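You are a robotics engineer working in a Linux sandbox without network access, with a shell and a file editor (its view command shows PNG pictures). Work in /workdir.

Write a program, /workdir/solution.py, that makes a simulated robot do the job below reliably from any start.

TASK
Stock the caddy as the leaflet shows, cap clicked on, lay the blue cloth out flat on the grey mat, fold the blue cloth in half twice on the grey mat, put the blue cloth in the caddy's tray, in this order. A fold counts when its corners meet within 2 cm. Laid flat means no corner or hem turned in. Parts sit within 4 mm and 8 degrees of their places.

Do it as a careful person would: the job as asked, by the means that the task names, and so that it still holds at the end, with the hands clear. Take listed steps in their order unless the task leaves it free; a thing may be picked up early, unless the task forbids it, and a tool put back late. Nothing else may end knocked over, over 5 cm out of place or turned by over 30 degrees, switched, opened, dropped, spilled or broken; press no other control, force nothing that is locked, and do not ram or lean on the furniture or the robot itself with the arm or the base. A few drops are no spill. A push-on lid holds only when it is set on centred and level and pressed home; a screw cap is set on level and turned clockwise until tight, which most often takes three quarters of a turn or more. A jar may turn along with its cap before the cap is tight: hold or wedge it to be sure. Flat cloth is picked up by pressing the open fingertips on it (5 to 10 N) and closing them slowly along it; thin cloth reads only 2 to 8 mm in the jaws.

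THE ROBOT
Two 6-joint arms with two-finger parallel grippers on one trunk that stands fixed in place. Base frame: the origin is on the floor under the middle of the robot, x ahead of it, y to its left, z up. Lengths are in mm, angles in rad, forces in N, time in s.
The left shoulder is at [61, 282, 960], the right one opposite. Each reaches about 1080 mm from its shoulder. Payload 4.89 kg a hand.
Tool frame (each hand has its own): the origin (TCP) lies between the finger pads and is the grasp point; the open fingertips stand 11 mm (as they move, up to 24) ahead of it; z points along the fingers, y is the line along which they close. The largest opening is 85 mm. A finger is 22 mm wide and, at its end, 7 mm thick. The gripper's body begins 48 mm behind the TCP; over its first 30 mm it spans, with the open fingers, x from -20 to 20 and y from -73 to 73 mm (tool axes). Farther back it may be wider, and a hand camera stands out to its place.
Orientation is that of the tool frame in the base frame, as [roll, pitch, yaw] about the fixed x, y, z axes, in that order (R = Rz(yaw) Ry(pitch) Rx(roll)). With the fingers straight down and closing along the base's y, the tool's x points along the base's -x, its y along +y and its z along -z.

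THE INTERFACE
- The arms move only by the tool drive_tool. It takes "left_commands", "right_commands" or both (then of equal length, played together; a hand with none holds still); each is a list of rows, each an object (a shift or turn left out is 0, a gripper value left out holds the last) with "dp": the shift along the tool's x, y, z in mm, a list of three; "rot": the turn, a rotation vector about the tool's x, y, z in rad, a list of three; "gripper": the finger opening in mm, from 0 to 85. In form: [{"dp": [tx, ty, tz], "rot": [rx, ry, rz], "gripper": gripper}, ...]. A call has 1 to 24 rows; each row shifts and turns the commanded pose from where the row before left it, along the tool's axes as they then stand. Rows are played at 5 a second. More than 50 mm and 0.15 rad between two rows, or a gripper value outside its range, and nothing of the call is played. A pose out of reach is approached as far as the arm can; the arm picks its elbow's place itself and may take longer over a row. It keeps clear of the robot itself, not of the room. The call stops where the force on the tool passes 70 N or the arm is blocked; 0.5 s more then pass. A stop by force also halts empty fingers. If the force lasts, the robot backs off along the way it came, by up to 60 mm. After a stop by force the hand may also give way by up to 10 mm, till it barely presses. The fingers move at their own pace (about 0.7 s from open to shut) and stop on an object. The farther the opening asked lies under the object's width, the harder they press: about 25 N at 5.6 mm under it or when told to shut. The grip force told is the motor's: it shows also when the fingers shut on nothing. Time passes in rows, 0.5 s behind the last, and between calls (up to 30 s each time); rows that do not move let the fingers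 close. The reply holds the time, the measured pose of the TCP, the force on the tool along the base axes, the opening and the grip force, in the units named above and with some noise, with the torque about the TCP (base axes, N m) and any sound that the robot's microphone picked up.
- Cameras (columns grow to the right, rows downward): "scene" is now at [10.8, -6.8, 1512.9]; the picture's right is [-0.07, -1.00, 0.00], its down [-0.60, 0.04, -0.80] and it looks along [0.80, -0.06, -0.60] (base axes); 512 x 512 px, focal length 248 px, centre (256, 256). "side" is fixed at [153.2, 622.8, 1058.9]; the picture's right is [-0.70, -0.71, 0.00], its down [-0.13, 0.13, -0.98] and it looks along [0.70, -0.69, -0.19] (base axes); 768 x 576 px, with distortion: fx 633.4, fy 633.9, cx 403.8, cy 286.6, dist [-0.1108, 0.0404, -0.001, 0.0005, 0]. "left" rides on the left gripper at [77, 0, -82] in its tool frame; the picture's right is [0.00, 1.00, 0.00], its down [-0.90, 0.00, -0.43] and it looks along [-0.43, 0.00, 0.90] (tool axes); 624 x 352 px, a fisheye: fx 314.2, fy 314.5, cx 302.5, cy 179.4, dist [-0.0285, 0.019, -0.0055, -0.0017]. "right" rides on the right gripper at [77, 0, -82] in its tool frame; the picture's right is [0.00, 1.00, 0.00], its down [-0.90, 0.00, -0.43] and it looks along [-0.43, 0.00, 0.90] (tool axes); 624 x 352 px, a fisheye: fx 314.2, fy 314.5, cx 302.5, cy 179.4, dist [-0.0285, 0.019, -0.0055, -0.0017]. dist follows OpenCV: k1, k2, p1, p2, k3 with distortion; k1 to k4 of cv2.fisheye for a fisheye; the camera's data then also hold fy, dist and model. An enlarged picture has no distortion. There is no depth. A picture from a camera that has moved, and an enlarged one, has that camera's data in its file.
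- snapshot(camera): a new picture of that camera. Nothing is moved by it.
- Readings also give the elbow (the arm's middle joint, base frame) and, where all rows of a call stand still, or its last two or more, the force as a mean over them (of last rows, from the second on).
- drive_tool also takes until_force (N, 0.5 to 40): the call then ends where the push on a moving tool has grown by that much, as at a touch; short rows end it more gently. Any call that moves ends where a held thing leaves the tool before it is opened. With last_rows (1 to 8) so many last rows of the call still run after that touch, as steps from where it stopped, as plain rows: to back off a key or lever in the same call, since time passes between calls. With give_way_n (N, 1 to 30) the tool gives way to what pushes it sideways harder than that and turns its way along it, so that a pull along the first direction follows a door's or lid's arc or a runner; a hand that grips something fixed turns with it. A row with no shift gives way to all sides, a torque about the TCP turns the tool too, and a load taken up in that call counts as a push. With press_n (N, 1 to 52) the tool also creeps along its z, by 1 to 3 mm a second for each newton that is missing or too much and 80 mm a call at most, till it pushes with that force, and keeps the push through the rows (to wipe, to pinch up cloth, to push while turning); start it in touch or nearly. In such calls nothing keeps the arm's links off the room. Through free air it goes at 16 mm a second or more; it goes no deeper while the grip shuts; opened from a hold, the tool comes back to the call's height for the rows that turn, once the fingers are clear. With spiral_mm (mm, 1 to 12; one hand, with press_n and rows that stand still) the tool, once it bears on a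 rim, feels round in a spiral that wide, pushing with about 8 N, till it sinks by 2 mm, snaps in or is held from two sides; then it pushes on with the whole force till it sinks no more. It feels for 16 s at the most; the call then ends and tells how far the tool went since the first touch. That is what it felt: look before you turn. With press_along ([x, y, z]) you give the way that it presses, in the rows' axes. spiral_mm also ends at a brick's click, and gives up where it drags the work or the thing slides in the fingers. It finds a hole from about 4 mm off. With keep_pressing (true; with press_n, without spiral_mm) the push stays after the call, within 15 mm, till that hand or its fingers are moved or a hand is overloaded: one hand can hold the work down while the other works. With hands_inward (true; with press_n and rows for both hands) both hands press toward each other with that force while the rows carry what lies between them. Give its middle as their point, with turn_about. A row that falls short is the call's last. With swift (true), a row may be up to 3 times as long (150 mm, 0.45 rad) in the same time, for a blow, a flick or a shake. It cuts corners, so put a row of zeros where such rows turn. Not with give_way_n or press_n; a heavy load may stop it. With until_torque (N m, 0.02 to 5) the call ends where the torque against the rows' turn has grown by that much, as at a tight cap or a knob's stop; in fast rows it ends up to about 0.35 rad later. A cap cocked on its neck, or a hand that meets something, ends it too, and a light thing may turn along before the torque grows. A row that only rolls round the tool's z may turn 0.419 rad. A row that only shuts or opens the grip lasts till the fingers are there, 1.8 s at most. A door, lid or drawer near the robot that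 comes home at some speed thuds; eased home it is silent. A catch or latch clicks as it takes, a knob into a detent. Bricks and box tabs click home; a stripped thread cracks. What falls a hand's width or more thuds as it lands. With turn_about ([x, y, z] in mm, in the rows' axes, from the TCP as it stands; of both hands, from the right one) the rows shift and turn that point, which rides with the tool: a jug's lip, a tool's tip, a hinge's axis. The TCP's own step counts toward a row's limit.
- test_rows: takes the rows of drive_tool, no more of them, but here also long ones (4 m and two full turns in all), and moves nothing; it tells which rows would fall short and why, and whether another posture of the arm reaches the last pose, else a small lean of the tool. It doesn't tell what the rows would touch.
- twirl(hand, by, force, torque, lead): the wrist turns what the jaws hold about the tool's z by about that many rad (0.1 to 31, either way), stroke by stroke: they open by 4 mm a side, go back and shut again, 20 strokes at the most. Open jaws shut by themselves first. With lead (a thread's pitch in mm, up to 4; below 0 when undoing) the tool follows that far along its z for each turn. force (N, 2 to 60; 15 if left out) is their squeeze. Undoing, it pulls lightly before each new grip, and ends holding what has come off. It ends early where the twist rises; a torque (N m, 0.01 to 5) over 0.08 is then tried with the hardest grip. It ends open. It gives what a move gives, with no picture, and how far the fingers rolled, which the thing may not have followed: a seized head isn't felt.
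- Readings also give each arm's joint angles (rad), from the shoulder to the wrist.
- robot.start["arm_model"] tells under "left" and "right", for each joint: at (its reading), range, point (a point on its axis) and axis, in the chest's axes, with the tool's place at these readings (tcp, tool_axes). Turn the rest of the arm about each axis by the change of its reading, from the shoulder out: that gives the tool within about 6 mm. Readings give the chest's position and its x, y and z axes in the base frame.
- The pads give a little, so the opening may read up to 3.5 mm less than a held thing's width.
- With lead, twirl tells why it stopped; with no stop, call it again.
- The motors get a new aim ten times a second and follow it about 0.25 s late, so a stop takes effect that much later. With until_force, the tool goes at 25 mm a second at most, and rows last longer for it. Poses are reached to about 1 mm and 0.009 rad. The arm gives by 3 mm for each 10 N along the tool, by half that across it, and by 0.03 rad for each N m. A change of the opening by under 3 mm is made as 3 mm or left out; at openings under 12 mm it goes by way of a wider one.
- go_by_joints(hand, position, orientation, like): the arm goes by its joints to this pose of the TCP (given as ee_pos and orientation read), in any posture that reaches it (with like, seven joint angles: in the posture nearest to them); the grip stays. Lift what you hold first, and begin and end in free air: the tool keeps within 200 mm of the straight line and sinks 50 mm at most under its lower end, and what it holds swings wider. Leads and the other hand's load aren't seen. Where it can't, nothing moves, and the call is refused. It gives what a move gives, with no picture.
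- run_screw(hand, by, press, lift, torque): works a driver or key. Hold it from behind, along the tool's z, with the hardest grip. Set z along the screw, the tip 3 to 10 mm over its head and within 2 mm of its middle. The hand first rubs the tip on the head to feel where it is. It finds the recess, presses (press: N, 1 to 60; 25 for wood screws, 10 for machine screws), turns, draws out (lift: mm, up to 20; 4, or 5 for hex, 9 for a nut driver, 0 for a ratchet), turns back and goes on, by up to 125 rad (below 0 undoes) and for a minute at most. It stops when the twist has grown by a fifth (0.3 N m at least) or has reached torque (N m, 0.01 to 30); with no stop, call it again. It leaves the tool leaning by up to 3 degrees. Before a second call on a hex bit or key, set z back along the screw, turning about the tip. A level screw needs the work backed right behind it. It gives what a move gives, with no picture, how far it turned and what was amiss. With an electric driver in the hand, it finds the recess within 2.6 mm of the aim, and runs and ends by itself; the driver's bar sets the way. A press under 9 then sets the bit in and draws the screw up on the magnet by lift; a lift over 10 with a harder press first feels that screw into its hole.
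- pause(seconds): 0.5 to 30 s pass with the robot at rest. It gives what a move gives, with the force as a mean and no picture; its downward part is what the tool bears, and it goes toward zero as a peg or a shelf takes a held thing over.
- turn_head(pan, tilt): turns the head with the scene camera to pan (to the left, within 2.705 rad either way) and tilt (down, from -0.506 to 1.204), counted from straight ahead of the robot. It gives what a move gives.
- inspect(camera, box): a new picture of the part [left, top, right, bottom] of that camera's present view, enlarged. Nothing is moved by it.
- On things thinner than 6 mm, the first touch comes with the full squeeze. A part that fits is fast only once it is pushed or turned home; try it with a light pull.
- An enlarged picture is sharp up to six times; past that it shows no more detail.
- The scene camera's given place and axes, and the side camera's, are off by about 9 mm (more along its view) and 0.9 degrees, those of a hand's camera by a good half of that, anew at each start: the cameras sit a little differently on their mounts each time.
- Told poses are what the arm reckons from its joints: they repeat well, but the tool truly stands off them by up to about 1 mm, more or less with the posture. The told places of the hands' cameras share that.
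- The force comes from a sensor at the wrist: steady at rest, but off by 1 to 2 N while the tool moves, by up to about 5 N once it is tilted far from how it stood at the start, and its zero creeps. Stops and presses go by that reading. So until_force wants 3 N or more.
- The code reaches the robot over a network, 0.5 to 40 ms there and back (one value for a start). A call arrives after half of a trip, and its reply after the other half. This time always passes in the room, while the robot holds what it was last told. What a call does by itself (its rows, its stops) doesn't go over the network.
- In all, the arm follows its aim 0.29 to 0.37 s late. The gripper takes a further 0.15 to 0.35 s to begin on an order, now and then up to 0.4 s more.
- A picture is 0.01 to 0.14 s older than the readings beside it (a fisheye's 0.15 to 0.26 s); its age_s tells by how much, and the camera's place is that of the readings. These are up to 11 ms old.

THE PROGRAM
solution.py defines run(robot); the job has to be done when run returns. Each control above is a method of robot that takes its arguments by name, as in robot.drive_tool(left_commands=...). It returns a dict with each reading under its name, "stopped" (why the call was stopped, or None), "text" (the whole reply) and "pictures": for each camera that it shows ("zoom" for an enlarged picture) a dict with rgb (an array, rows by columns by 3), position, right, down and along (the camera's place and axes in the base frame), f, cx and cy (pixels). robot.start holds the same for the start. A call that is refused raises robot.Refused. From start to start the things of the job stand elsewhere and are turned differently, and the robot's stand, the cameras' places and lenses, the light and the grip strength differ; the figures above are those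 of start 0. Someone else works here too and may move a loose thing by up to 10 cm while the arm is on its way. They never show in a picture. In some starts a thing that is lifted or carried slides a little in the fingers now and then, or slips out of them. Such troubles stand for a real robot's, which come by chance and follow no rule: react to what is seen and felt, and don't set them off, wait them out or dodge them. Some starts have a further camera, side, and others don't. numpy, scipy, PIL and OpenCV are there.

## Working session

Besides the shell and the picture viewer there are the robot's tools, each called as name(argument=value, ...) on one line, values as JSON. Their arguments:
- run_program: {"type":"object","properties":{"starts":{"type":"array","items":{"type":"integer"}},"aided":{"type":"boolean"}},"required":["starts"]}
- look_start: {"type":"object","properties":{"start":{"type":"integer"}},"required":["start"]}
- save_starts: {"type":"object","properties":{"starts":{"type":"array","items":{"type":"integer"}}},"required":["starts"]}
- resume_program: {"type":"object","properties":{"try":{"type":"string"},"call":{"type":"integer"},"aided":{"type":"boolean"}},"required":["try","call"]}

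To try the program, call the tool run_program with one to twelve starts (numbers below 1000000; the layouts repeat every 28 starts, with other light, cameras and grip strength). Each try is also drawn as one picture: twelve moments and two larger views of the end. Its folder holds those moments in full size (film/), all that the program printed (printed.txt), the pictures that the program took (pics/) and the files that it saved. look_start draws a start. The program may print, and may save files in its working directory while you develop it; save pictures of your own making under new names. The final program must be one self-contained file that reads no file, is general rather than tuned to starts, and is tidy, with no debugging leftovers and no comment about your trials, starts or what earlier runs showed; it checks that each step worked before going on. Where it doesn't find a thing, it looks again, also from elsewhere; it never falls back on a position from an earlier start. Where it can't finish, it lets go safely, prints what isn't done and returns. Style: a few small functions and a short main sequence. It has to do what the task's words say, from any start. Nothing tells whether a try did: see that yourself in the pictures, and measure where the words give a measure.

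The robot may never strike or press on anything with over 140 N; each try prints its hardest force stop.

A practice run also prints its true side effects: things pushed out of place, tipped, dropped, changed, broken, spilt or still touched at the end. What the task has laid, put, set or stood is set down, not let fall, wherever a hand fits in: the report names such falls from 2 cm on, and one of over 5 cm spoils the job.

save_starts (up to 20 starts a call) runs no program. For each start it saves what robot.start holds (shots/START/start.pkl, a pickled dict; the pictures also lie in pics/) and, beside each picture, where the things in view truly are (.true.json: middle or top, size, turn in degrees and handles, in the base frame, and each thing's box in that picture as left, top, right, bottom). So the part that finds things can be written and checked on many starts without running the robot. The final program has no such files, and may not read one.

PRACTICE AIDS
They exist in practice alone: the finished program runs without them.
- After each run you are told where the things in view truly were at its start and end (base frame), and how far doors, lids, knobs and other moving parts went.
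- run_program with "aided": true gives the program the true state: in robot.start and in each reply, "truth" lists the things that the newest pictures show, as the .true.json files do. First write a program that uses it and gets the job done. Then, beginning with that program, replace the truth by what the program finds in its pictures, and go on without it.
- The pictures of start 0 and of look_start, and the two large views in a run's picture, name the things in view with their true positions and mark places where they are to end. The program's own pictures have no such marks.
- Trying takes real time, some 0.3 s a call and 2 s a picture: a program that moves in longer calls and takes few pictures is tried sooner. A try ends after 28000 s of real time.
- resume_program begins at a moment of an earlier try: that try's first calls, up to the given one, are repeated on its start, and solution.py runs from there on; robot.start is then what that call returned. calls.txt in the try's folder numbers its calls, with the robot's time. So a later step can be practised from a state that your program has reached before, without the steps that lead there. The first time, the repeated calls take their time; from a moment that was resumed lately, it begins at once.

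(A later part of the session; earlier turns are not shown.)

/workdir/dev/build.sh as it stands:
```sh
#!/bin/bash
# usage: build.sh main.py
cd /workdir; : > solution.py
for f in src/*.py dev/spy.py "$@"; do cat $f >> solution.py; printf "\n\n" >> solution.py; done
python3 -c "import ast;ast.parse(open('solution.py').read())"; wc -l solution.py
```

```bash
cd /workdir && cat dev/old037/78_flat.py; diff dev/old037/75_cloth.py src/75_cloth.py; ls runs | tail -30; ls dev
```

```text
# ---------------------------------------------------------------- laying the cloth flat

def shift_of(view, corner):
    """How far a corner of the cloth lies from where it was seen, by a close view; None if it is no longer there."""
    outline = cloth_outline(view, corner.p, 60)
    if outline is None:
        return None
    near = outline[np.linalg.norm(outline - corner.p, axis=1) < 25]
    depth = (near - corner.p) @ corner.inward
    trace("corner", corner.p[:2], len(near) and near[np.argmin(depth)] - corner.p)
    if not len(near) or depth.min() < -20:
        return None
    return near[depth < depth.min() + 1].mean(0) - corner.p


def pinch_corners(rig, room, corners, pinches):
    """Pinches the cloth with both hands, if a close look shows that the corners next to them have not moved."""
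    views = hover(rig, room, pinches)
    shifts = {hand: views and shift_of(views[hand], corner) for hand, corner in corners.items()}
    if any(shift is None for shift in shifts.values()):
        return False
    return pinch_up(rig, room, {hand: pinch._replace(p=pinch.p + np.clip(shifts.get(hand, 0), -4, 4)) for hand, pinch in pinches.items()})


def hem_grips(outline, reach=130):
    """The outline's tips, the likeliest true corner first, each with a point further along its edge."""
    hull, middle = cv2.convexHull(outline[:, :2].astype(np.float32)), outline.mean(0)
    grips = []
    for tip in corners_of(outline, 2.6):
        for way in (1, -1):
            ring = np.roll(outline, -tip.index, 0)[::way]
            k = np.argmax(np.linalg.norm(ring - tip.p, axis=1) > reach)
            if 8 < k < len(ring) - 9:
                inward = np.cross(UP, way * unit(ring[k + 8] - ring[k - 8]))
                fault = 40 * tip.angle - np.linalg.norm(tip.p - middle) + np.mean([within(hull, p) for p in ring[:k + 8]])
                grips.append((fault, tip, ring[k] + 12 * inward, way))
    return [grip[1:] for grip in sorted(grips, key=lambda grip: grip[0])]


def open_out(rig, room, outline):
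    """Lifts the cloth by a corner and by one of its hems, so that the other hem hangs free, and lays it down with
    that hem on the far side. Returns where the corner was laid, or None."""
    for tip, edge, way in hem_grips(outline):
        corner = tip.p + 28 * tip.inward
        left, right = sorted((corner, edge), key=lambda p: -p[1])
        hand = "left" if corner is left else "right"
        angle, span = angle_of(left - right) - np.pi / 2, np.linalg.norm(left - right)
        pinches = staggered((left + right) / 2, angle, span, -OUTWARD[hand])
        if all(pinch_pose(room, *item) for item in pinches.items()) and \
                all(np.linalg.norm(tip.p - p) > 45 for p in room.tried):
            break
    else:
        room.tried = []
        return None
    room.tried.append(tip.p)
    if pinch_corners(rig, room, {hand: tip}, pinches):
        swing, span = room.mat.angle - SIDE[hand] * 1.45 - angle, span_of(rig)
        travel = turn(UP * swing) @ np.cross(way * unit(edge - corner), UP)
        outward = turn(UP * swing) @ -tip.inward
        room.cloth = placed(room.mat, (-60, 10, 0))
        stops = laying_way(room, room.cloth + [25, 0, 0] + 140 * travel, travel, CLOTH_SIDE - 20, 50)
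        start = at_height((left + right) / 2, room.level + 300)

        def hold(p, t=1.0):
            return staggered(p, angle + t * swing, span, t * swing - OUTWARD[hand])
        if lift(rig, HANDS, 200) and \
                sweep(rig, *(hold(start + t * (stops[0] + UP * 25 - start), t) for t in np.linspace(0, 1, 7)[1:])) and \
                sweep(rig, *map(hold, stops + landing(stops[-1], outward))):
            room.tried, laid = [], tip_of(rig, hand)
            release(rig, room, HANDS)
            return at_height(laid, room.level) + 28 * outward
    return give_up(rig, room, HANDS)


def stretch(rig, most):
    """Draws the hands apart till the hem is taut between them."""
    way = unit(tip_of(rig, "left") - tip_of(rig, "right")) * (most - span_of(rig)) / 2
    rig.follow({hand: Pose(rig.pose(hand).p + SIDE[hand] * way, rig.pose(hand).R) for hand in HANDS}, step=1.5, until_force=3)
    trace("stretch", span_of(rig), most)


def hem_pinch(outline, corner, way, hand):
    """The pinch just inside a hem, next to the corner at which the hem begins (way 1) or ends (way -1)."""
    ring = np.roll(outline, -corner.index, 0)[::way]
    along = way * unit(ring[28] - ring[6])
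    return Pinch(ring[9] + V["inset"] * np.cross(UP, along), OUTWARD[hand] + wrap(angle_of(along) - OUTWARD[hand], np.pi))


def spread(rig, room, outline, a, b):
    """Lifts the cloth by the corners of a hem and lays it out on the mat, that hem leading."""
    away = b.p[1] > a.p[1]
    ends = dict(zip(HANDS[::-1] if away else HANDS, ((a, 1), (b, -1))))
    pinches = {hand: hem_pinch(outline, *end, hand) for hand, end in ends.items()}
    if pinch_corners(rig, room, {hand: end[0] for hand, end in ends.items()}, pinches):
        travel = heading(room.mat.angle) * (1 if away else -1)
        room.cloth, length = placed(room.mat, (-38, 25, 0)), CLOTH_SIDE - 40
        way = laying_way(room, room.cloth + travel * (CLOTH_SIDE / 2 - 48), travel, length, None if away else 25)
        if lift(rig, HANDS, 150) and sweep(rig, abreast(at_height(room.cloth, way[0][2] + 30), room.mat.angle, span_of(rig))):
            stretch(rig, CLOTH_SIDE - 28)
            if sweep(rig, *(abreast(p, room.mat.angle, span_of(rig) - 2) for p in way + landing(way[-1], travel))):
                return release(rig, room, HANDS, 38 * travel)
    give_up(rig, room, HANDS)


def stroke(rig, room, corner, inward, depth):
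    """Smooths out a corner that is turned in on top, by a stroke of the shut fingertips."""
    pinch = Pinch(corner + (1.5 * depth + 8) * inward, wrap(angle_of(inward) + np.pi / 2, np.pi))
    hand = "left" if corner[1] > room.cloth[1] else "right"
    trace("iron", hand, corner[:2], depth)
    rest(rig, *(other for other in HANDS if other != hand))
    if hover(rig, room, {hand: pinch}) and touch_down(rig, room, {hand: pinch}, 0, 3):
        count = int(depth / 2.5 + 2)
        rig.drive({hand: [shift_row(rig, hand, -(1.3 * depth + 6) * inward / count)] * count + [{}]}, press_n=3)
    lift_off(rig, room, [hand])


def on_mat(room, points, margin=3):
    return abs((points - room.mat.centre) @ turn(UP * room.mat.angle))[:, :2].max() < MAT_SIDE / 2 - margin


def outer_hem(outline, quad, way):
    """The corners of an open cloth's hem that lies farthest from the robot (way 1) or nearest to it (way -1)."""
    k = np.argmax(way * (quad + np.roll(quad, -1, 0))[:, 0])
    hem = quad[k], quad[(k + 1) % 4]
    corners = []
    for p, other in (hem, hem[::-1]):
        inward = unit(quad.mean(0) - p)
        index = np.argmin((outline - p) @ unit(inward - 0.3 * unit(other - p)))
        corners.append(Corner(outline[index], inward, np.pi / 2, index))
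    return corners


def lay_flat(rig, room):
    """Works on the cloth till it lies open and square on the mat, with no corner turned in; returns its corners."""
    stroked, laid, way = 0, None, 1
    for _ in range(V.get("rounds", 14)):
        outline = see_cloth(rig, room)
        quad, strays = quad_of(outline)
        area, sides = area_of(outline) / CLOTH_SIDE ** 2, sides_of(quad) / CLOTH_SIDE
        trace("state", area, sides_of(quad), strays)
        squared = abs(wrap(angle_of(quad[1] - quad[0]) - room.mat.angle, np.pi / 2)) < 0.3
        in_place = area > 0.92 and sides.min() > 0.96 and squared and on_mat(room, quad)
        hem = outer_hem(outline, quad, way) if area > 0.8 else laid is not None and free_hem(outline, laid)
        if in_place and strays.max() < 7:
            return quad
        if in_place and stroked < 1:
            for p, depth in zip(quad[strays >= 7], strays[strays >= 7]):
                stroke(rig, room, p, unit(quad.mean(0) - p), depth)
            stroked += 1
        elif hem:
            spread(rig, room, outline, *hem)
            stroked, laid, way = 0, None, np.sign(hem[0].p[1] - hem[1].p[1])
        else:
            stroked, laid = 0, open_out(rig, room, outline)
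    raise Trouble("the cloth doesn't lie flat")
45,47c45,48
< def staggered(middle, angle, span, yaw):
<     """The same places for hands that lean apart, so that one may stand close behind the other."""
<     return {hand: Pinch(pinch.p, yaw, 0.4 * heading(OUTWARD[hand])) for hand, pinch in abreast(middle, angle, span).items()}
---
> def turned(rig, pinches, middle, swing=0.0, sway=1.0):
>     """Pinches as far apart as the hands now are, round a new middle, turned by an angle and with part of their sway."""
>     R, half = turn(UP * swing), at_height(tip_of(rig, "left") - tip_of(rig, "right"), 0) / 2
>     return {hand: Pinch(middle + SIDE[hand] * R @ half, pinch.yaw + swing, sway * R @ pinch.sway) for hand, pinch in pinches.items()}
88,90c89,91
<     """Presses the open fingertips on the cloth and closes them slowly, a second time where a hand has missed;
<     tells whether all hold it."""
<     hands = list(pinches)
---
>     """Presses both hands' open fingertips on the cloth and closes them slowly, a second time where a hand has
>     missed; tells whether both hold it. The hands draw together by as much as they gather between them."""
>     hands, line = HANDS, unit(at_height(pinches["left"].p - pinches["right"].p, 0))
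94c95,97
<         rig.drive({hand: [{"gripper": float(g)} for g in (*range(opening - 6, 4, -6), 0, 0)] for hand in hands}, press_n=7)
---
>         steps = range(opening - 6, -1, -6)
>         closer = {hand: -3 * SIDE[hand] * abs(rig.pose(hand).R[:, 1] @ line) * line for hand in hands}
>         rig.drive({hand: [shift_row(rig, hand, closer[hand], gripper=float(g)) for g in steps] + [{"gripper": 0}] for hand in hands}, press_n=7)
97c100,101
<         hands = [hand for hand in hands if not holds_cloth(rig, hand)]
---
>         firm = 0.93 * max(map(rig.squeeze, HANDS))
>         hands = [hand for hand in hands if not holds_cloth(rig, hand) or rig.width(hand) < 1.8 and rig.squeeze(hand) < firm]
100c104
<     return False
---
>     return holds_cloth(rig, *HANDS)
118,123c122
<     return [at_height(end - travel * back, room.level + height) for back, height in (*wipe, (30, 36), (0, 26))]
< 
< 
< def landing(end, outward):
<     """The way down from over an end, backward, so that the flap outside the jaws is brushed outward."""
<     return [end - outward * back - UP * down for back, down in ((1, 8), (14, 22))]
---
>     return [at_height(end - travel * back, room.level + height) for back, height in (*wipe, (30, 36), (0, 26), (0, 6))]
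131,133c130,132
< def release(rig, room, hands, drag=0 * UP):
<     """Opens the hands pressed on the cloth, which smooths out their pinches, drags it taut and takes them up."""
<     rig.drive({hand: [{}] * 7 for hand in hands}, press_n=5)
---
> def release(rig, room, drags):
>     """Opens hands pressed on the cloth, which smooths out their pinches, drags each by its shift and takes them up."""
>     rig.drive({hand: [{}] * 7 for hand in drags}, press_n=5)
135,136c134,135
<                for hand in hands}, press_n=5)
<     lift_off(rig, room, hands)
---
>                for hand, drag in drags.items()}, press_n=5)
>     lift_off(rig, room, list(drags))
151c150
<         release(rig, room, holders)
---
>         release(rig, room, dict.fromkeys(holders, 0 * UP))
032_start10
032_start12
032_start13
032_start15
032_start16
032_start17
032_start21
032_start23
032_start24
032_start5
032_start8
033_start5
034_start5
035_start5
036_start5
037_start5
038_start5
039_start5
040_start1
040_start10
040_start12
040_start13
040_start15
040_start16
040_start17
040_start21
040_start23
040_start24
040_start5
040_start8
base.py
brief.sh
build.sh
cl.py
ed.py
f1.py
folds.py
mont.py
mounts010.pkl
off.py
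old028
old036
old037
pics.py
replay.py
res.py
spy.py
unr.py
```

```bash
cd /workdir && cat dev/cl.py dev/pics.py dev/res.py dev/spy.py dev/ed.py; python3 dev/cl.py runs/040_start10 runs/040_start12 runs/040_start24 runs/040_start1 2>&1 | cut -c1-220 | head -120
```

```text
"""cloth digest of logs: python3 dev/cl.py run... ; prints traces with the true corner gaps"""
import sys,re,itertools
import numpy as np
for run in sys.argv[1:]:
    print('==',run); T=None; n=0
    for l in open(f'/workdir/runs/{run}/log.txt'):
        if l.startswith('      T blue'): T=eval(l[l.index('[['):])
        elif l[0].isdigit():
            n=l.split()[0]
            if 'short by' in l or 'blocked' in l or 'left the tool' in l: print('  ',n,l[l.index('!!'):][:150].strip())
        elif re.match(r'## (quad|state|pinch|stretch|kite|gaps|flat|iron|tray)',l):
            s=''
            if T and re.match(r'## (quad|state|gaps|flat|tray)',l):
                c=np.array(T[1]); s=' | true '+str([int(np.linalg.norm(c[i]-c[j])) for i,j in ((0,1),(1,2),(2,3),(3,0),(0,2),(1,3))])+f' open {T[2]} top {T[3]-740:.0f}'
            print(n,re.sub(r'(\d)\.\d+',r'\1',l[3:].strip())[:130] if l[3:7] in('quad','stre','kite') else l[3:].strip()[:130],s)
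"""python3 dev/pics.py RUN [first] [last] -> sheet of a run's pictures"""
import glob,cv2,sys,numpy as np
fs=sorted(glob.glob(f'/workdir/runs/{sys.argv[1]}/pics/*.png'))
a=int(sys.argv[2]) if len(sys.argv)>2 else 0; b=int(sys.argv[3]) if len(sys.argv)>3 else None
fs=fs[a:b]; ims=[]; W,H=400,300
for f in fs:
    im=cv2.imread(f); s=min(W/im.shape[1],H/im.shape[0]); im=cv2.resize(im,None,fx=s,fy=s,interpolation=cv2.INTER_AREA)
    c=np.zeros((H,W,3),np.uint8); c[:im.shape[0],:im.shape[1]]=im; cv2.putText(c,f.split('/')[-1][:-4],(5,15),0,0.5,(0,255,255),1); ims.append(c)
while len(ims)%4: ims.append(ims[0]*0)
cv2.imwrite('/tmp/a.png',np.vstack([np.hstack(ims[i:i+4]) for i in range(0,len(ims),4)]))
"""python3 dev/res.py RUN main.py -> builds solution.py with restore() for that run"""
import sys,re,subprocess
import numpy as np
run,main=sys.argv[1:3]
L=open(f'/workdir/runs/{run}/log.txt').read().split('\n')
tab=next(l for l in L if l.startswith('## table'))
m=[eval(x) for x in re.findall(r'\[[^\]]*,[^\]]*\]',tab)][:3]
g=next(l for l in L if l.startswith('## gains'))[9:]
def place(l):
    a=re.search(r'\(\[([^\]]*)\], ([-\d.]+)\)',l); return [float(x) for x in a[1].split()],float(a[2])
mats=[place(l) for l in L if l.startswith('## calib')]
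mat=(np.mean([x[0] for x in mats],0).tolist(),float(np.mean([x[1] for x in mats])))
cad=[place(l) for l in L if l.startswith('## caddy')][-1]
code=f'''
def restore(robot):
    spy = Spy(robot)
    spy.start = dict(robot.start); spy.start["pictures"] = {{c: robot.snapshot(camera=c)["pictures"][c] for c in ("scene", "left", "right")}}
    rig = Rig(spy)
    rig.mounts = dict(zip(("scene", "left", "right"), map(np.array, {m})))
    rig.gains = {{k: np.array(v) for k, v in {g}.items()}}
    room = Room(Place(np.array({mat[0]}), {mat[1]}), find_table(rig.lens("scene"), {mat[0][2]}))
    room.caddy = Place(np.array({cad[0]}), {cad[1]})
    trace("table", *{m}); trace("gains", {g})
    trace("calib", room.mat); trace("caddy", room.caddy)
    return rig, room
'''
open('/tmp/_res.py','w').write(code+open(main).read())
subprocess.run(['bash','/workdir/dev/build.sh','/tmp/_res.py'])

# ---------------------------------------------------------------- dev only
import time as _time, pickle as _pickle, traceback as _tb, sys as _sys
np.set_printoptions(precision=2, suppress=True, linewidth=200)
_LOG = []
def _fmt(a):
    if isinstance(a, (float, np.floating)): return f"{a:.3f}"
    if isinstance(a, tuple): return "(" + ", ".join(_fmt(x) for x in a) + ")"
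    return str(a)
def trace(*a):
    with open("log.txt", "a") as f: f.write("## " + " ".join(_fmt(x) for x in a) + "\n")
class Spy:
    def __init__(s, robot):
        s.r = robot; s.start = robot.start; s.Refused = robot.Refused; s.n = 0; s.truth = {}
        open("log.txt", "w").close(); s.note(robot.start)
    def note(s, r):
        out = ""
        for t in r.get("truth", []) or []:
            key = [t.get(k) for k in ("centre", "tilt", "own_corners", "lies_open", "top_z") if k in t]
            if s.truth.get(t["name"], [None])[0] != key and key: out += f"      T {t['name']} {key}\n"
            s.truth[t["name"]] = (key, t)
        return out
    def __getattr__(s, name):
        def call(**kw):
            s.n += 1
            r = getattr(s.r, name)(**kw)
            line = f"{s.n} {r.get('time_s')} {name[:5]} " + " ".join(f"{k.replace('_commands', '')}={len(v) if 'commands' in k else v}" for k, v in kw.items())
            for h in ("left", "right"):
                if h + "_commands" in kw or kw.get("hand") == h:
                    line += f" {h[0]}{r[h+'_ee_pos']} F{r[h+'_wrist_force']} w{r[h+'_gripper_width']} g{r[h+'_grasp_force']}"
            if name not in ("snapshot", "inspect"):
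                note = r["text"].split("time_s")[0].strip()
                extra = {k: v for k, v in r.items() if k not in s.start and k != "truth" and "joints allow" not in k and "mean force" not in k}
                if note or r["stopped"] or extra: line += f" !! {(r['stopped'] or '')[:110]} | {note.replace(r['stopped'] or '@', '')} {extra or ''}"
            with open("log.txt", "a") as f: f.write(line + "\n" + s.note(r))
            return r
        return call
def sub(f,a,b,n=1):
    f='/workdir/src/'+f if '/' not in f else f
    s=open(f).read(); assert s.count(a)==n,(f,a,s.count(a)); open(f,'w').write(s.replace(a,b))
def cut(f,a,b,new):
    f='/workdir/src/'+f if '/' not in f else f
    s=open(f).read(); i=s.index(a); j=s.index(b,i) if b else len(s); open(f,'w').write(s[:i]+new+s[j:])
== runs/040_start10
Traceback (most recent call last):
  File "/workdir/dev/cl.py", line 6, in <module>
    for l in open(f'/workdir/runs/{run}/log.txt'):
             ~~~~^^^^^^^^^^^^^^^^^^^^^^^^^^^^^^^^
FileNotFoundError: [Errno 2] No such file or directory: '/workdir/runs/runs/040_start10/log.txt'
```

```bash
cd /workdir && python3 dev/cl.py 040_start10 040_start12 040_start24 040_start1 2>&1 | cut -c1-200 | head -120; python3 dev/pics.py 040_start12 8
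```

```text
== 040_start10
43 flat variant {'rounds': 6, 'press': 11, 'tilt': 1.0, 'inset': 30, 'drag': 20} 
45 state 0.228 [150.72 123.13 105.36 249.83] [25.31 31.49  9.14 15.93] 
55 pinch {'left': (2.4, 8.8), 'right': (2.4, 5.1)} 
58 stretch 176 250 
67 state 0.919 [291.15 286.64 277.29 290.2 ] [ 3.09 12.83 14.15 41.68]  | true [286, 257, 232, 239, 401, 307] open 0.91 top 19
77 pinch {'left': (2.4, 27.9), 'right': (2.4, 5.8)} 
81 stretch 215 250 
90 state 0.989 [292.71 291.4  297.01 291.05] [ 3.62  1.79 10.64  7.37]  | true [293, 286, 292, 291, 419, 402] open 0.98 top 8
100 pinch {'left': (0.0, 12.5), 'right': (2.4, 27.9)} 
106 pinch {'left': (2.0, 27.5)} 
110 stretch 236 250 
119 state 0.987 [298.18 296.29 287.27 292.14] [5.36 2.18 5.29 2.3 ]  | true [295, 290, 293, 289, 420, 405] open 0.97 top 11
129 pinch {'left': (1.3, 27.8), 'right': (2.4, 28.0)} 
139 gaps 1.078 [315.09 146.72 289.12 166.45] [18.79  7.11  7.75  5.18]  | true [295, 20, 296, 30, 313, 277] open 0.52 top 13
151 pinch edge 0.058 2.400 27.500 1.000 
168 pinch edge 0.073 3.200 27.700 1.000 
185 pinch edge 0.058 2.800 27.600 1.000 
190 pinch give up [] 
194 gaps 2.088 [300.85 143.27 293.9  166.32] [19.53 11.3   8.07  1.91]  | true [293, 23, 294, 30, 311, 274] open 0.51 top 15
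== 040_start12
43 flat variant {'rounds': 6, 'press': 11, 'tilt': 1.0, 'inset': 30, 'drag': 20} 
45 state 0.228 [150.16 124.61 104.78 248.29] [24.75 31.    8.67 15.7 ] 
55 pinch {'left': (4.4, 2.0), 'right': (2.3, 19.7)} 
58 stretch 165 250 
67 state 0.930 [288.95 291.86 287.87 285.63] [ 2.74 14.6   3.94 42.18]  | true [283, 278, 229, 236, 414, 296] open 0.92 top 14
77 pinch {'left': (2.3, 19.1), 'right': (0.0, 16.5)} 
83 pinch {'right': (2.0, 19.7)} 
87 stretch 234 250 
96 state 0.983 [291.77 290.49 295.64 291.16] [ 3.56  2.15 14.13  4.58]  | true [291, 289, 288, 291, 419, 400] open 0.97 top 12
106 pinch {'left': (0.0, 8.8), 'right': (2.9, 19.9)} 
112 pinch {'left': (2.0, 17.4)} 
116 stretch 247 250 
125 state 0.994 [296.42 296.62 290.44 293.43] [6.92 3.28 2.9  1.57]  | true [294, 292, 293, 290, 419, 408] open 0.98 top 10
135 pinch {'left': (2.0, 19.6), 'right': (2.3, 20.1)} 
145 gaps 1.069 [315.11 151.2  296.01 156.18] [18.22  7.1   7.12  5.19]  | true [294, 20, 296, 24, 313, 277] open 0.52 top 13
157 pinch edge 0.058 2.900 20.000 0.529 
174 pinch edge 0.073 2.900 19.600 0.859 
190 pinch edge 0.058 3.200 19.900 0.224 
198 gaps 1.082 [152.17 161.5  145.66 154.66] [7.35 5.3  4.82 9.1 ]  | true [16, 15, 26, 26, 18, 15] open 0.26 top 20
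209 pinch edge 0.117 3.600 19.500 0.000 
217 tray [162.21 152.29 156.97 151.51] [6.79 4.1  7.04 4.07]  | true [19, 12, 16, 22, 19, 6] open 0.26 top 24
== 040_start24
43 flat variant {'rounds': 6, 'press': 11, 'tilt': 1.0, 'inset': 30, 'drag': 20} 
45 state 0.229 [151.3  123.03 105.45 250.15] [23.24 32.12 10.49 17.6 ] 
55 pinch {'left': (1.6, 27.6), 'right': (1.6, 27.9)} 
59 stretch 182 250 
68 state 0.944 [285.96 288.11 292.73 292.27] [ 2.31  8.15  3.16 43.07]  | true [282, 278, 240, 241, 415, 310] open 0.94 top 11
78 pinch {'left': (2.7, 5.1), 'right': (1.6, 4.5)} 
84 pinch {'right': (2.7, 6.3)} 
88 stretch 228 250 
97 state 0.983 [293.44 290.14 296.37 289.89] [ 5.95  2.07 20.22  7.67]  | true [289, 281, 289, 291, 414, 398] open 0.97 top 18
106 pinch {'left': (3.1, 3.3), 'right': (2.0, 28.2)} 
110 stretch 244 250 
112 pinch give up ['right'] 
   117 !! stopped in row 4 (left hand): the held thing left the tool; the commanded pose is now the measured one |  {'stopped in row 4 (left hand)': 'the hel
121 state 0.968 [293.41 283.72 290.03 296.68] [9.54 5.21 9.35 3.44]  | true [297, 281, 286, 291, 413, 403] open 0.96 top 11
131 pinch {'left': (2.7, 3.4), 'right': (2.0, 27.6)} 
135 stretch 241 250 
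144 state 0.992 [295.57 290.48 295.9  294.72] [4.52 4.96 6.53 5.91]  | true [296, 292, 287, 292, 414, 410] open 0.98 top 11
153 pinch {'left': (2.3, 28.0), 'right': (2.3, 27.5)} 
163 gaps 1.050 [299. 153. 299. 153.] [4.69 4.89 1.47 2.  ]  | true [9, 291, 4, 296, 294, 293] open 0.5 top 13
175 pinch edge 0.058 2.300 28.700 0.176 
183 gaps 1.048 [154.14 145.74 152.99 150.55] [3.85 4.38 8.99 5.31]  | true [5, 5, 12, 15, 8, 10] open 0.25 top 36
195 pinch edge 0.117 3.500 27.600 0.000 
203 tray [156.43 150.68 150.25 152.45] [ 5.43  7.86  5.92 10.71]  | true [6, 2, 12, 18, 6, 12] open 0.26 top 36
== 040_start1
41 flat variant {'rounds': 6, 'press': 11, 'tilt': 1.0, 'inset': 36, 'drag': 26} 
43 state 0.228 [150.3  123.63 105.17 249.96] [22.85 31.16  9.56 17.07] 
53 pinch {'left': (2.4, 4.0), 'right': (2.1, 20.8)} 
56 stretch 144 250 
65 state 0.702 [207.9  284.52 229.31 298.85] [ 8.74  3.42 12.6  43.1 ]  | true [200, 263, 168, 248, 374, 240] open 0.7 top 20
75 pinch {'left': (1.5, 12.2), 'right': (1.5, 4.3)} 
80 pinch {'right': (3.6, 24.9)} 
84 stretch 240 250 
93 state 0.747 [289.53 201.84 301.44 242.44] [4.02 2.48 7.18 5.26]  | true [216, 269, 182, 287, 354, 329] open 0.71 top 21
103 pinch {'left': (2.4, 7.2), 'right': (2.1, 24.8)} 
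106 stretch 111 250 
115 state 0.741 [278.24 307.86 310.42 172.35] [ 5.17  6.49 49.91 16.21]  | true [277, 237, 167, 160, 327, 197] open 0.73 top 26
125 pinch {'left': (0.0, 20.1), 'right': (2.7, 3.4)} 
131 pinch {'left': (2.4, 19.5)} 
134 stretch 223 250 
143 state 0.975 [289.12 293.48 292.06 291.83] [ 5.23 12.83  6.78  5.6 ]  | true [287, 291, 289, 288, 413, 403] open 0.96 top 12
153 pinch {'left': (2.1, 5.0), 'right': (0.0, 1.9)} 
159 pinch {'right': (1.5, 23.6)} 
163 stretch 222 250 
172 state 0.954 [296.06 278.45 289.57 292.33] [ 5.    5.58 13.27  9.08]  | true [262, 281, 290, 292, 408, 386] open 0.94 top 19
182 pinch {'left': (1.2, 24.3), 'right': (2.1, 24.0)} 
   184 !! stopped in row 24 (left hand): the held thing left the tool; the commanded pose is now the measured one |  {'stopped in row 24 (left hand)': 'the h
184 pinch give up ['right'] 
```

View /tmp/a.png

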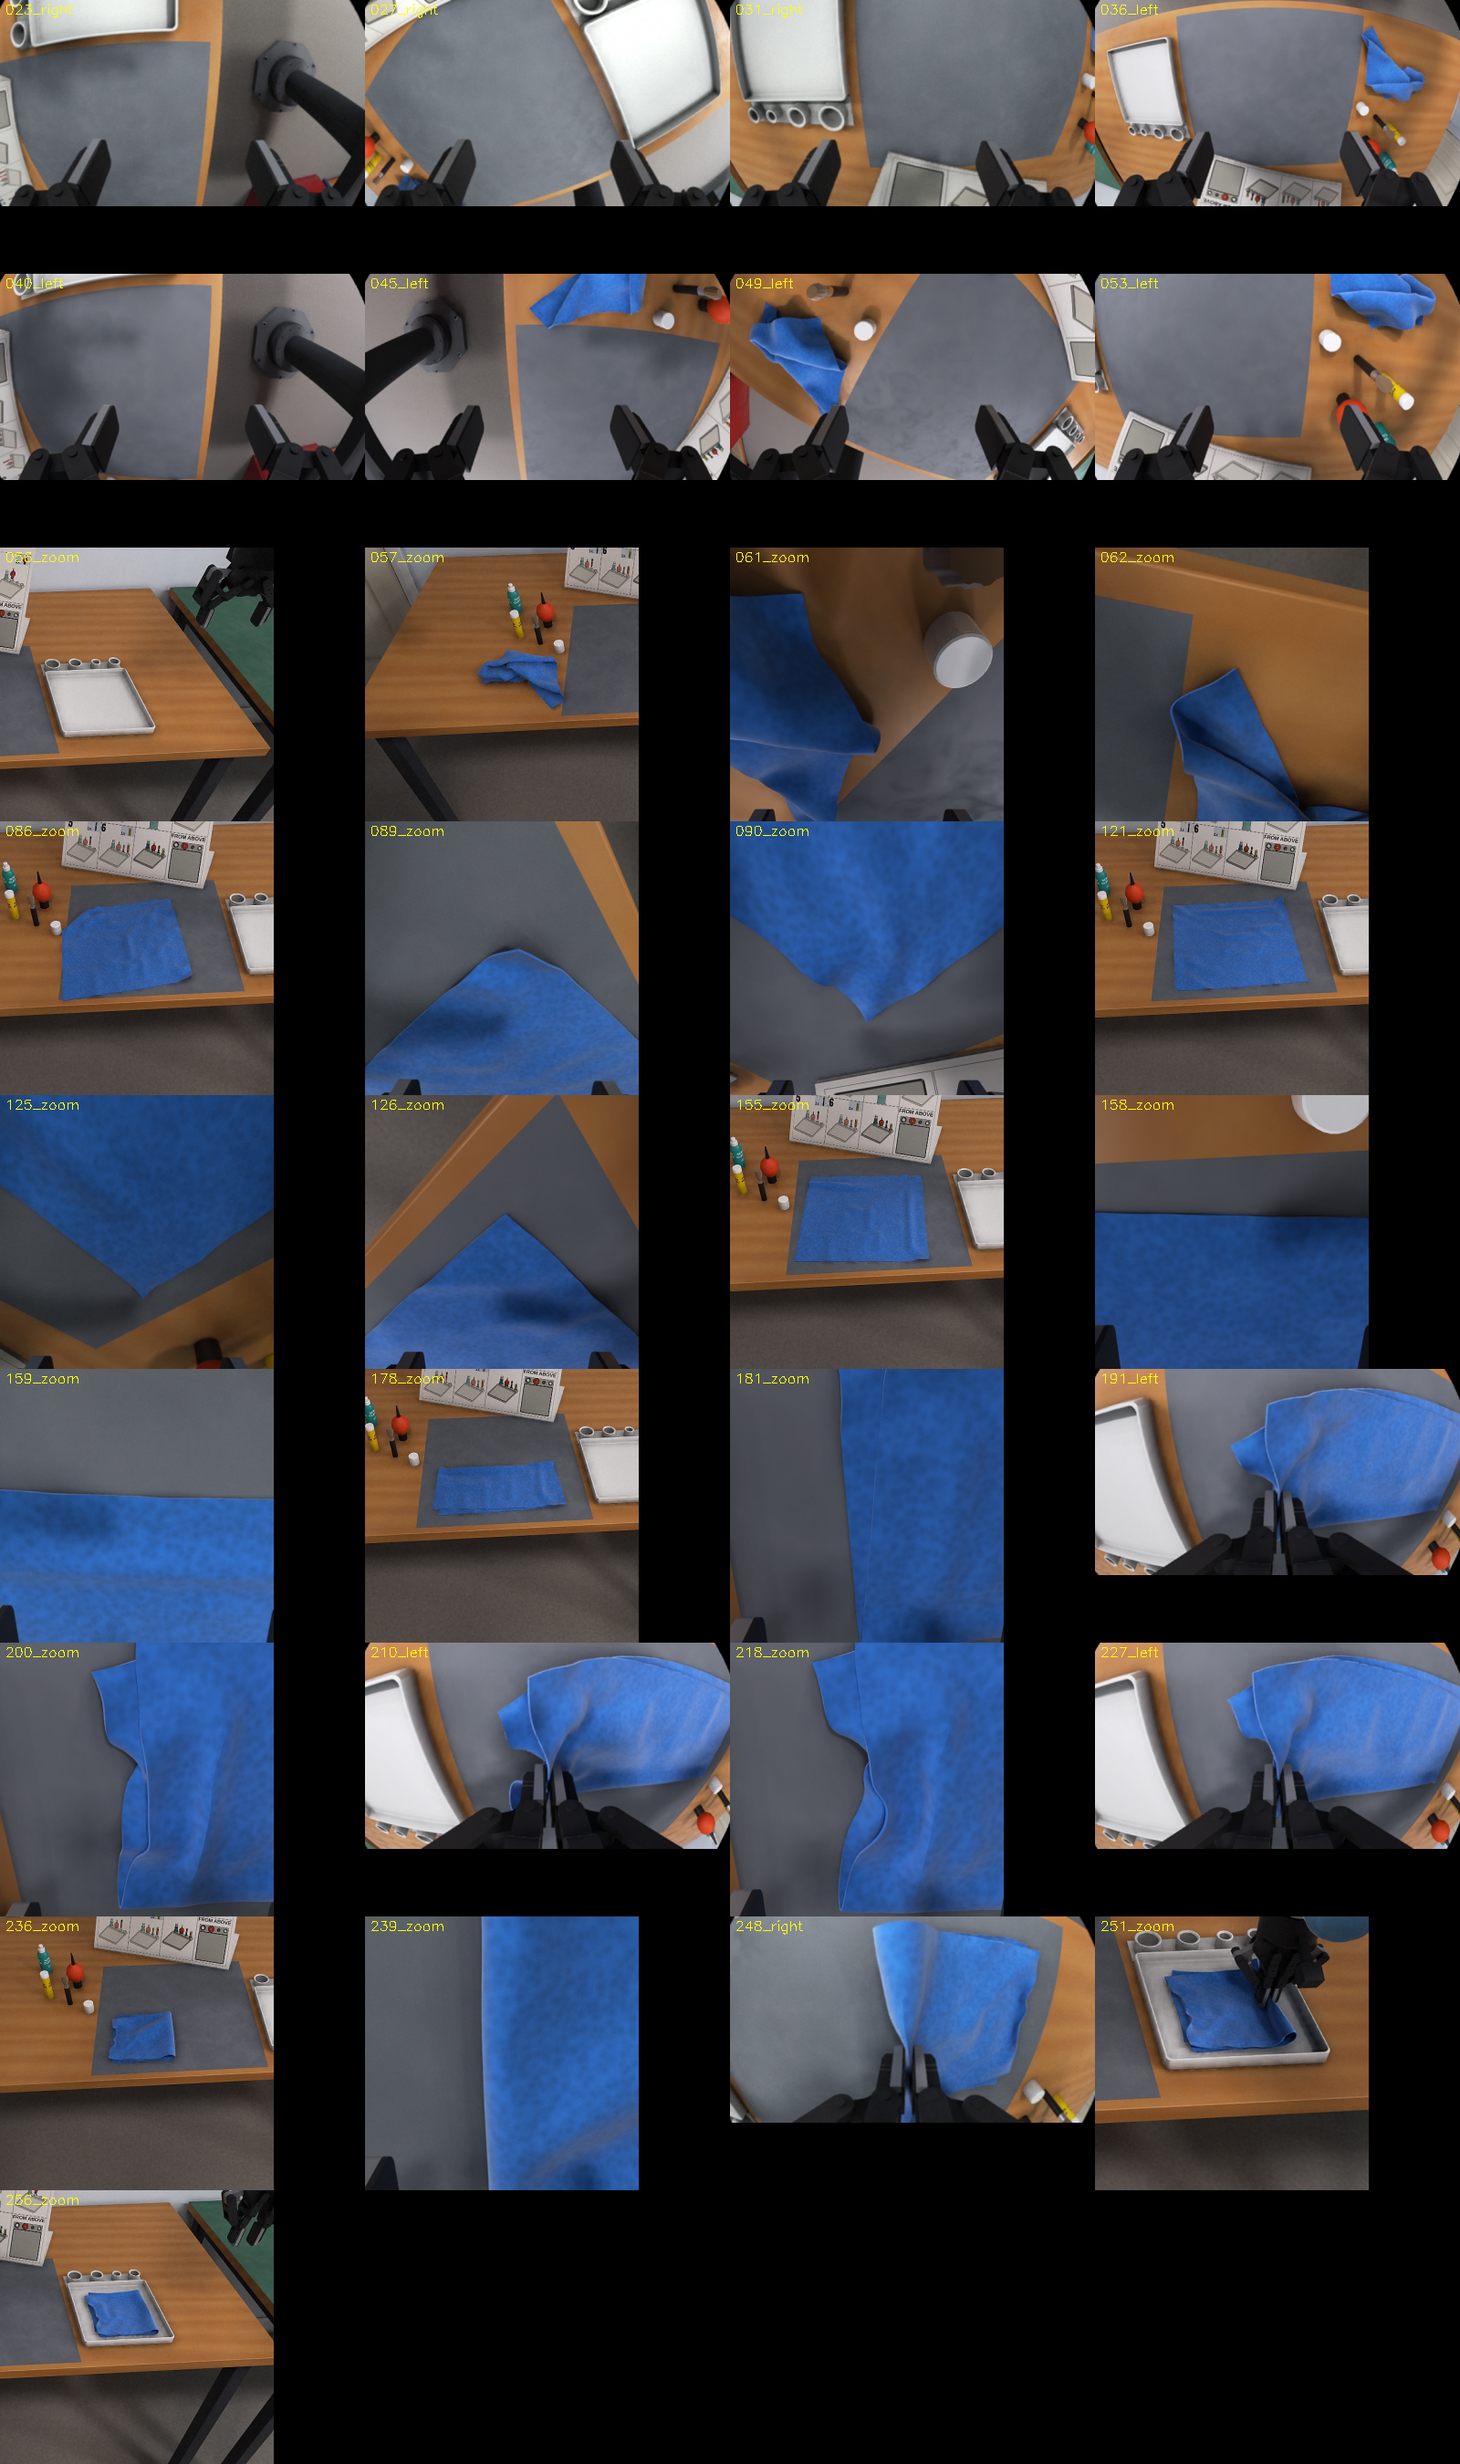

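```bash
cd /workdir && cat dev/f1.py; python3 dev/f1.py $(ls runs | grep -E '^0(3[0-9]|40)_') 2>&1 | cut -c1-200 | tail -30; cat src/50_room.py | sed -n 1,75p
```

```text
"""fold-1 pinch places against the true middles"""
import sys,re
import numpy as np
for run in sys.argv[1:]:
    L=open(f'/workdir/runs/{run}/log.txt').read().split('\n')
    g=[i for i,l in enumerate(L) if l.startswith('## gaps')]
    if not g: continue
    s=max(i for i,l in enumerate(L[:g[0]]) if l.startswith('## state'))
    def T(i): 
        l=next(l for l in L[i::-1] if l.startswith('      T blue')); return np.array(eval(l[l.index('[['):])[1])
    p=[i for i in range(s,g[0]) if 'press_n=7' in L[i]]
    c=T(s); out=[]
    for i in (p[0],p[1]):
        for h in 'lr':
            m=re.search(r' %s(\[[^\]]*\]) F'%h,L[i])
            if not m: continue
            x=np.array(eval(m[1])); k=np.argsort(c[:,1])[2:] if h=='l' else np.argsort(c[:,1])[:2]
            a,b=c[k][np.argsort(c[k][:,0])]; u=(b-a)/np.linalg.norm(b-a)
            out.append(f'{h} off {(x-(a+b)/2)[:2]@u[:2]:+.1f} (len {np.linalg.norm(b-a):.0f})')
    c1=T(p[1]+1); e=T(g[0])
    print(run,out[:2]); 
    for h,k in (('l',np.argsort(c[:,1])[2:]),('r',np.argsort(c[:,1])[:2])):
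        n,f=k[np.argsort(c[k][:,0])]
        print('    ',h,'moved in pinch: near',(c1[n]-c[n])[:2],'far',(c1[f]-c[f])[:2],' end far-near',(e[f]-e[n]))
032_start10 ['l off -2.9 (len 280)', 'r off +1.0 (len 279)']
     l moved in pinch: near [15.  3.] far [ 0. -1.]  end far-near [-25.  -3.  -3.]
     r moved in pinch: near [11.  0.] far [-4. -2.]  end far-near [ -1. -10.   0.]
032_start15 ['l off -4.1 (len 293)', 'r off +11.8 (len 262)']
     l moved in pinch: near [9. 0.] far [-15.   5.]  end far-near [ 0.  3. -5.]
     r moved in pinch: near [12. -1.] far [-7.  3.]  end far-near [21. 18. -1.]
032_start17 ['l off -2.6 (len 284)', 'r off +0.3 (len 289)']
     l moved in pinch: near [18.  4.] far [ 1. -5.]  end far-near [-23.  -4.  -6.]
     r moved in pinch: near [11.  3.] far [-11.  -5.]  end far-near [ 5. -9.  0.]
032_start5 ['l off -2.2 (len 283)', 'r off +2.8 (len 285)']
     l moved in pinch: near [11.  4.] far [-10.   1.]  end far-near [-3.  4. -6.]
     r moved in pinch: near [14. -1.] far [-8. -1.]  end far-near [  0.   0. -11.]
Traceback (most recent call last):
  File "/workdir/dev/f1.py", line 8, in <module>
    s=max(i for i,l in enumerate(L[:g[0]]) if l.startswith('## state'))
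ValueError: max() iterable argument is empty
# ---------------------------------------------------------------- what is on the table

HOVER = 150.0                                   # TCP over the table, with the fingers clear of all parts


class Room:
    def __init__(self, mat, table):
        self.mat, self.table = mat, table
        self.level = mat.centre[2]
        self.caddy = None
        self.cloth = mat.centre                 # where the cloth was last seen or put
        self.tried = []                         # tips of the cloth that were of no use
        self.lies = {}                          # where each loose part was last seen or put
        self.seated = []
        self.walls, self.heap = [], []          # balls for the leaflet, and for the cloth

    def home(self, part):
        """Where a part belongs."""
        return Lie(placed(self.caddy, at_height(SOCKETS[part.socket], FLOOR + CAP_SEAT * (part is CAP))), UP)

    def balls(self, but=None, paint=None):
        """The parts and the sockets as balls; with a paint, only the pieces that have it."""
        lies = {**self.lies, **{part: self.home(part) for part in self.seated}}
        balls = [ball for part, lie in lies.items() if part is not but for ball in part.balls(lie, paint)]
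        if paint in ("white", None):
            balls += [(*placed(self.caddy, at - UP * r), r) for at, (_, r) in zip(SOCKETS, SOCKET_RADII)]
        if paint is None:
            balls += [(*placed(self.caddy, top - UP * 4), 4) for top, _ in OUTLINE]
        return balls

    def level_at(self, p):
        """The height of what lies under a point: the table, or the caddy's floor."""
        x, y, _ = (p - self.caddy.centre) @ turn(UP * self.caddy.angle)
        return self.level + FLOOR * bool(-108 < x < 158 and abs(y) < 108)


def rest(rig, *hands):
    """Takes hands up and out of the head's view."""
    ways = {hand: rig.over(hand, rest_pose(hand), 940) for hand in hands
            if np.linalg.norm(rig.pose(hand).p - rest_pose(hand).p) > 20}
    for hand, way in ways.items():
        rig.move(hand, *way, step=48)


def camera_over(hand, target, height, yaws):
    """A pose in reach from which the hand's camera sees a point in the middle of its picture."""
    poses = []
    for lean in (0.0, 0.2, 0.4, 0.6):
        for yaw in yaws:
            R = facing_down(yaw, lean)
            sight = R @ unit([-0.3, 0, 1])
            poses.append(Pose(target + sight * height / sight[2] - R @ [77, 0, -82], R))
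    return next((pose for pose in poses if slack(hand, pose) > 0 and pose.p[0] > 450), None)


def sightings(rig, room, first=None):
    """Yields views of the table, each with the middle and reach of the patch that it shows:
    from the head, and then from the hands."""
    patches = [room.mat.centre + [40, dy, 0] for dy in (400, 0, -400, 800, -800)]
    patches = [patch for patch in patches if within(room.table, patch) > 80]
    if first is not None:
        patches.sort(key=lambda patch: np.linalg.norm(patch - first))
    rest(rig, *HANDS)
    for patch in patches:
        yield rig.look("scene", at=grid(patch + UP * 20, 270, 270)), patch, 270
    for patch in patches:
        hand = "left" if patch[1] > 0 else "right"
        for yaw in (0.0, -SIDE[hand]):
            pose = camera_over(hand, patch, 400, [yaw])
            if pose and rig.move(hand, *rig.over(hand, pose, room.level + 250), grip=85, exact=True):
                yield rig.look(hand), patch, 270
        rest(rig, hand)


def note_clutter(room, view, patch, reach):
```

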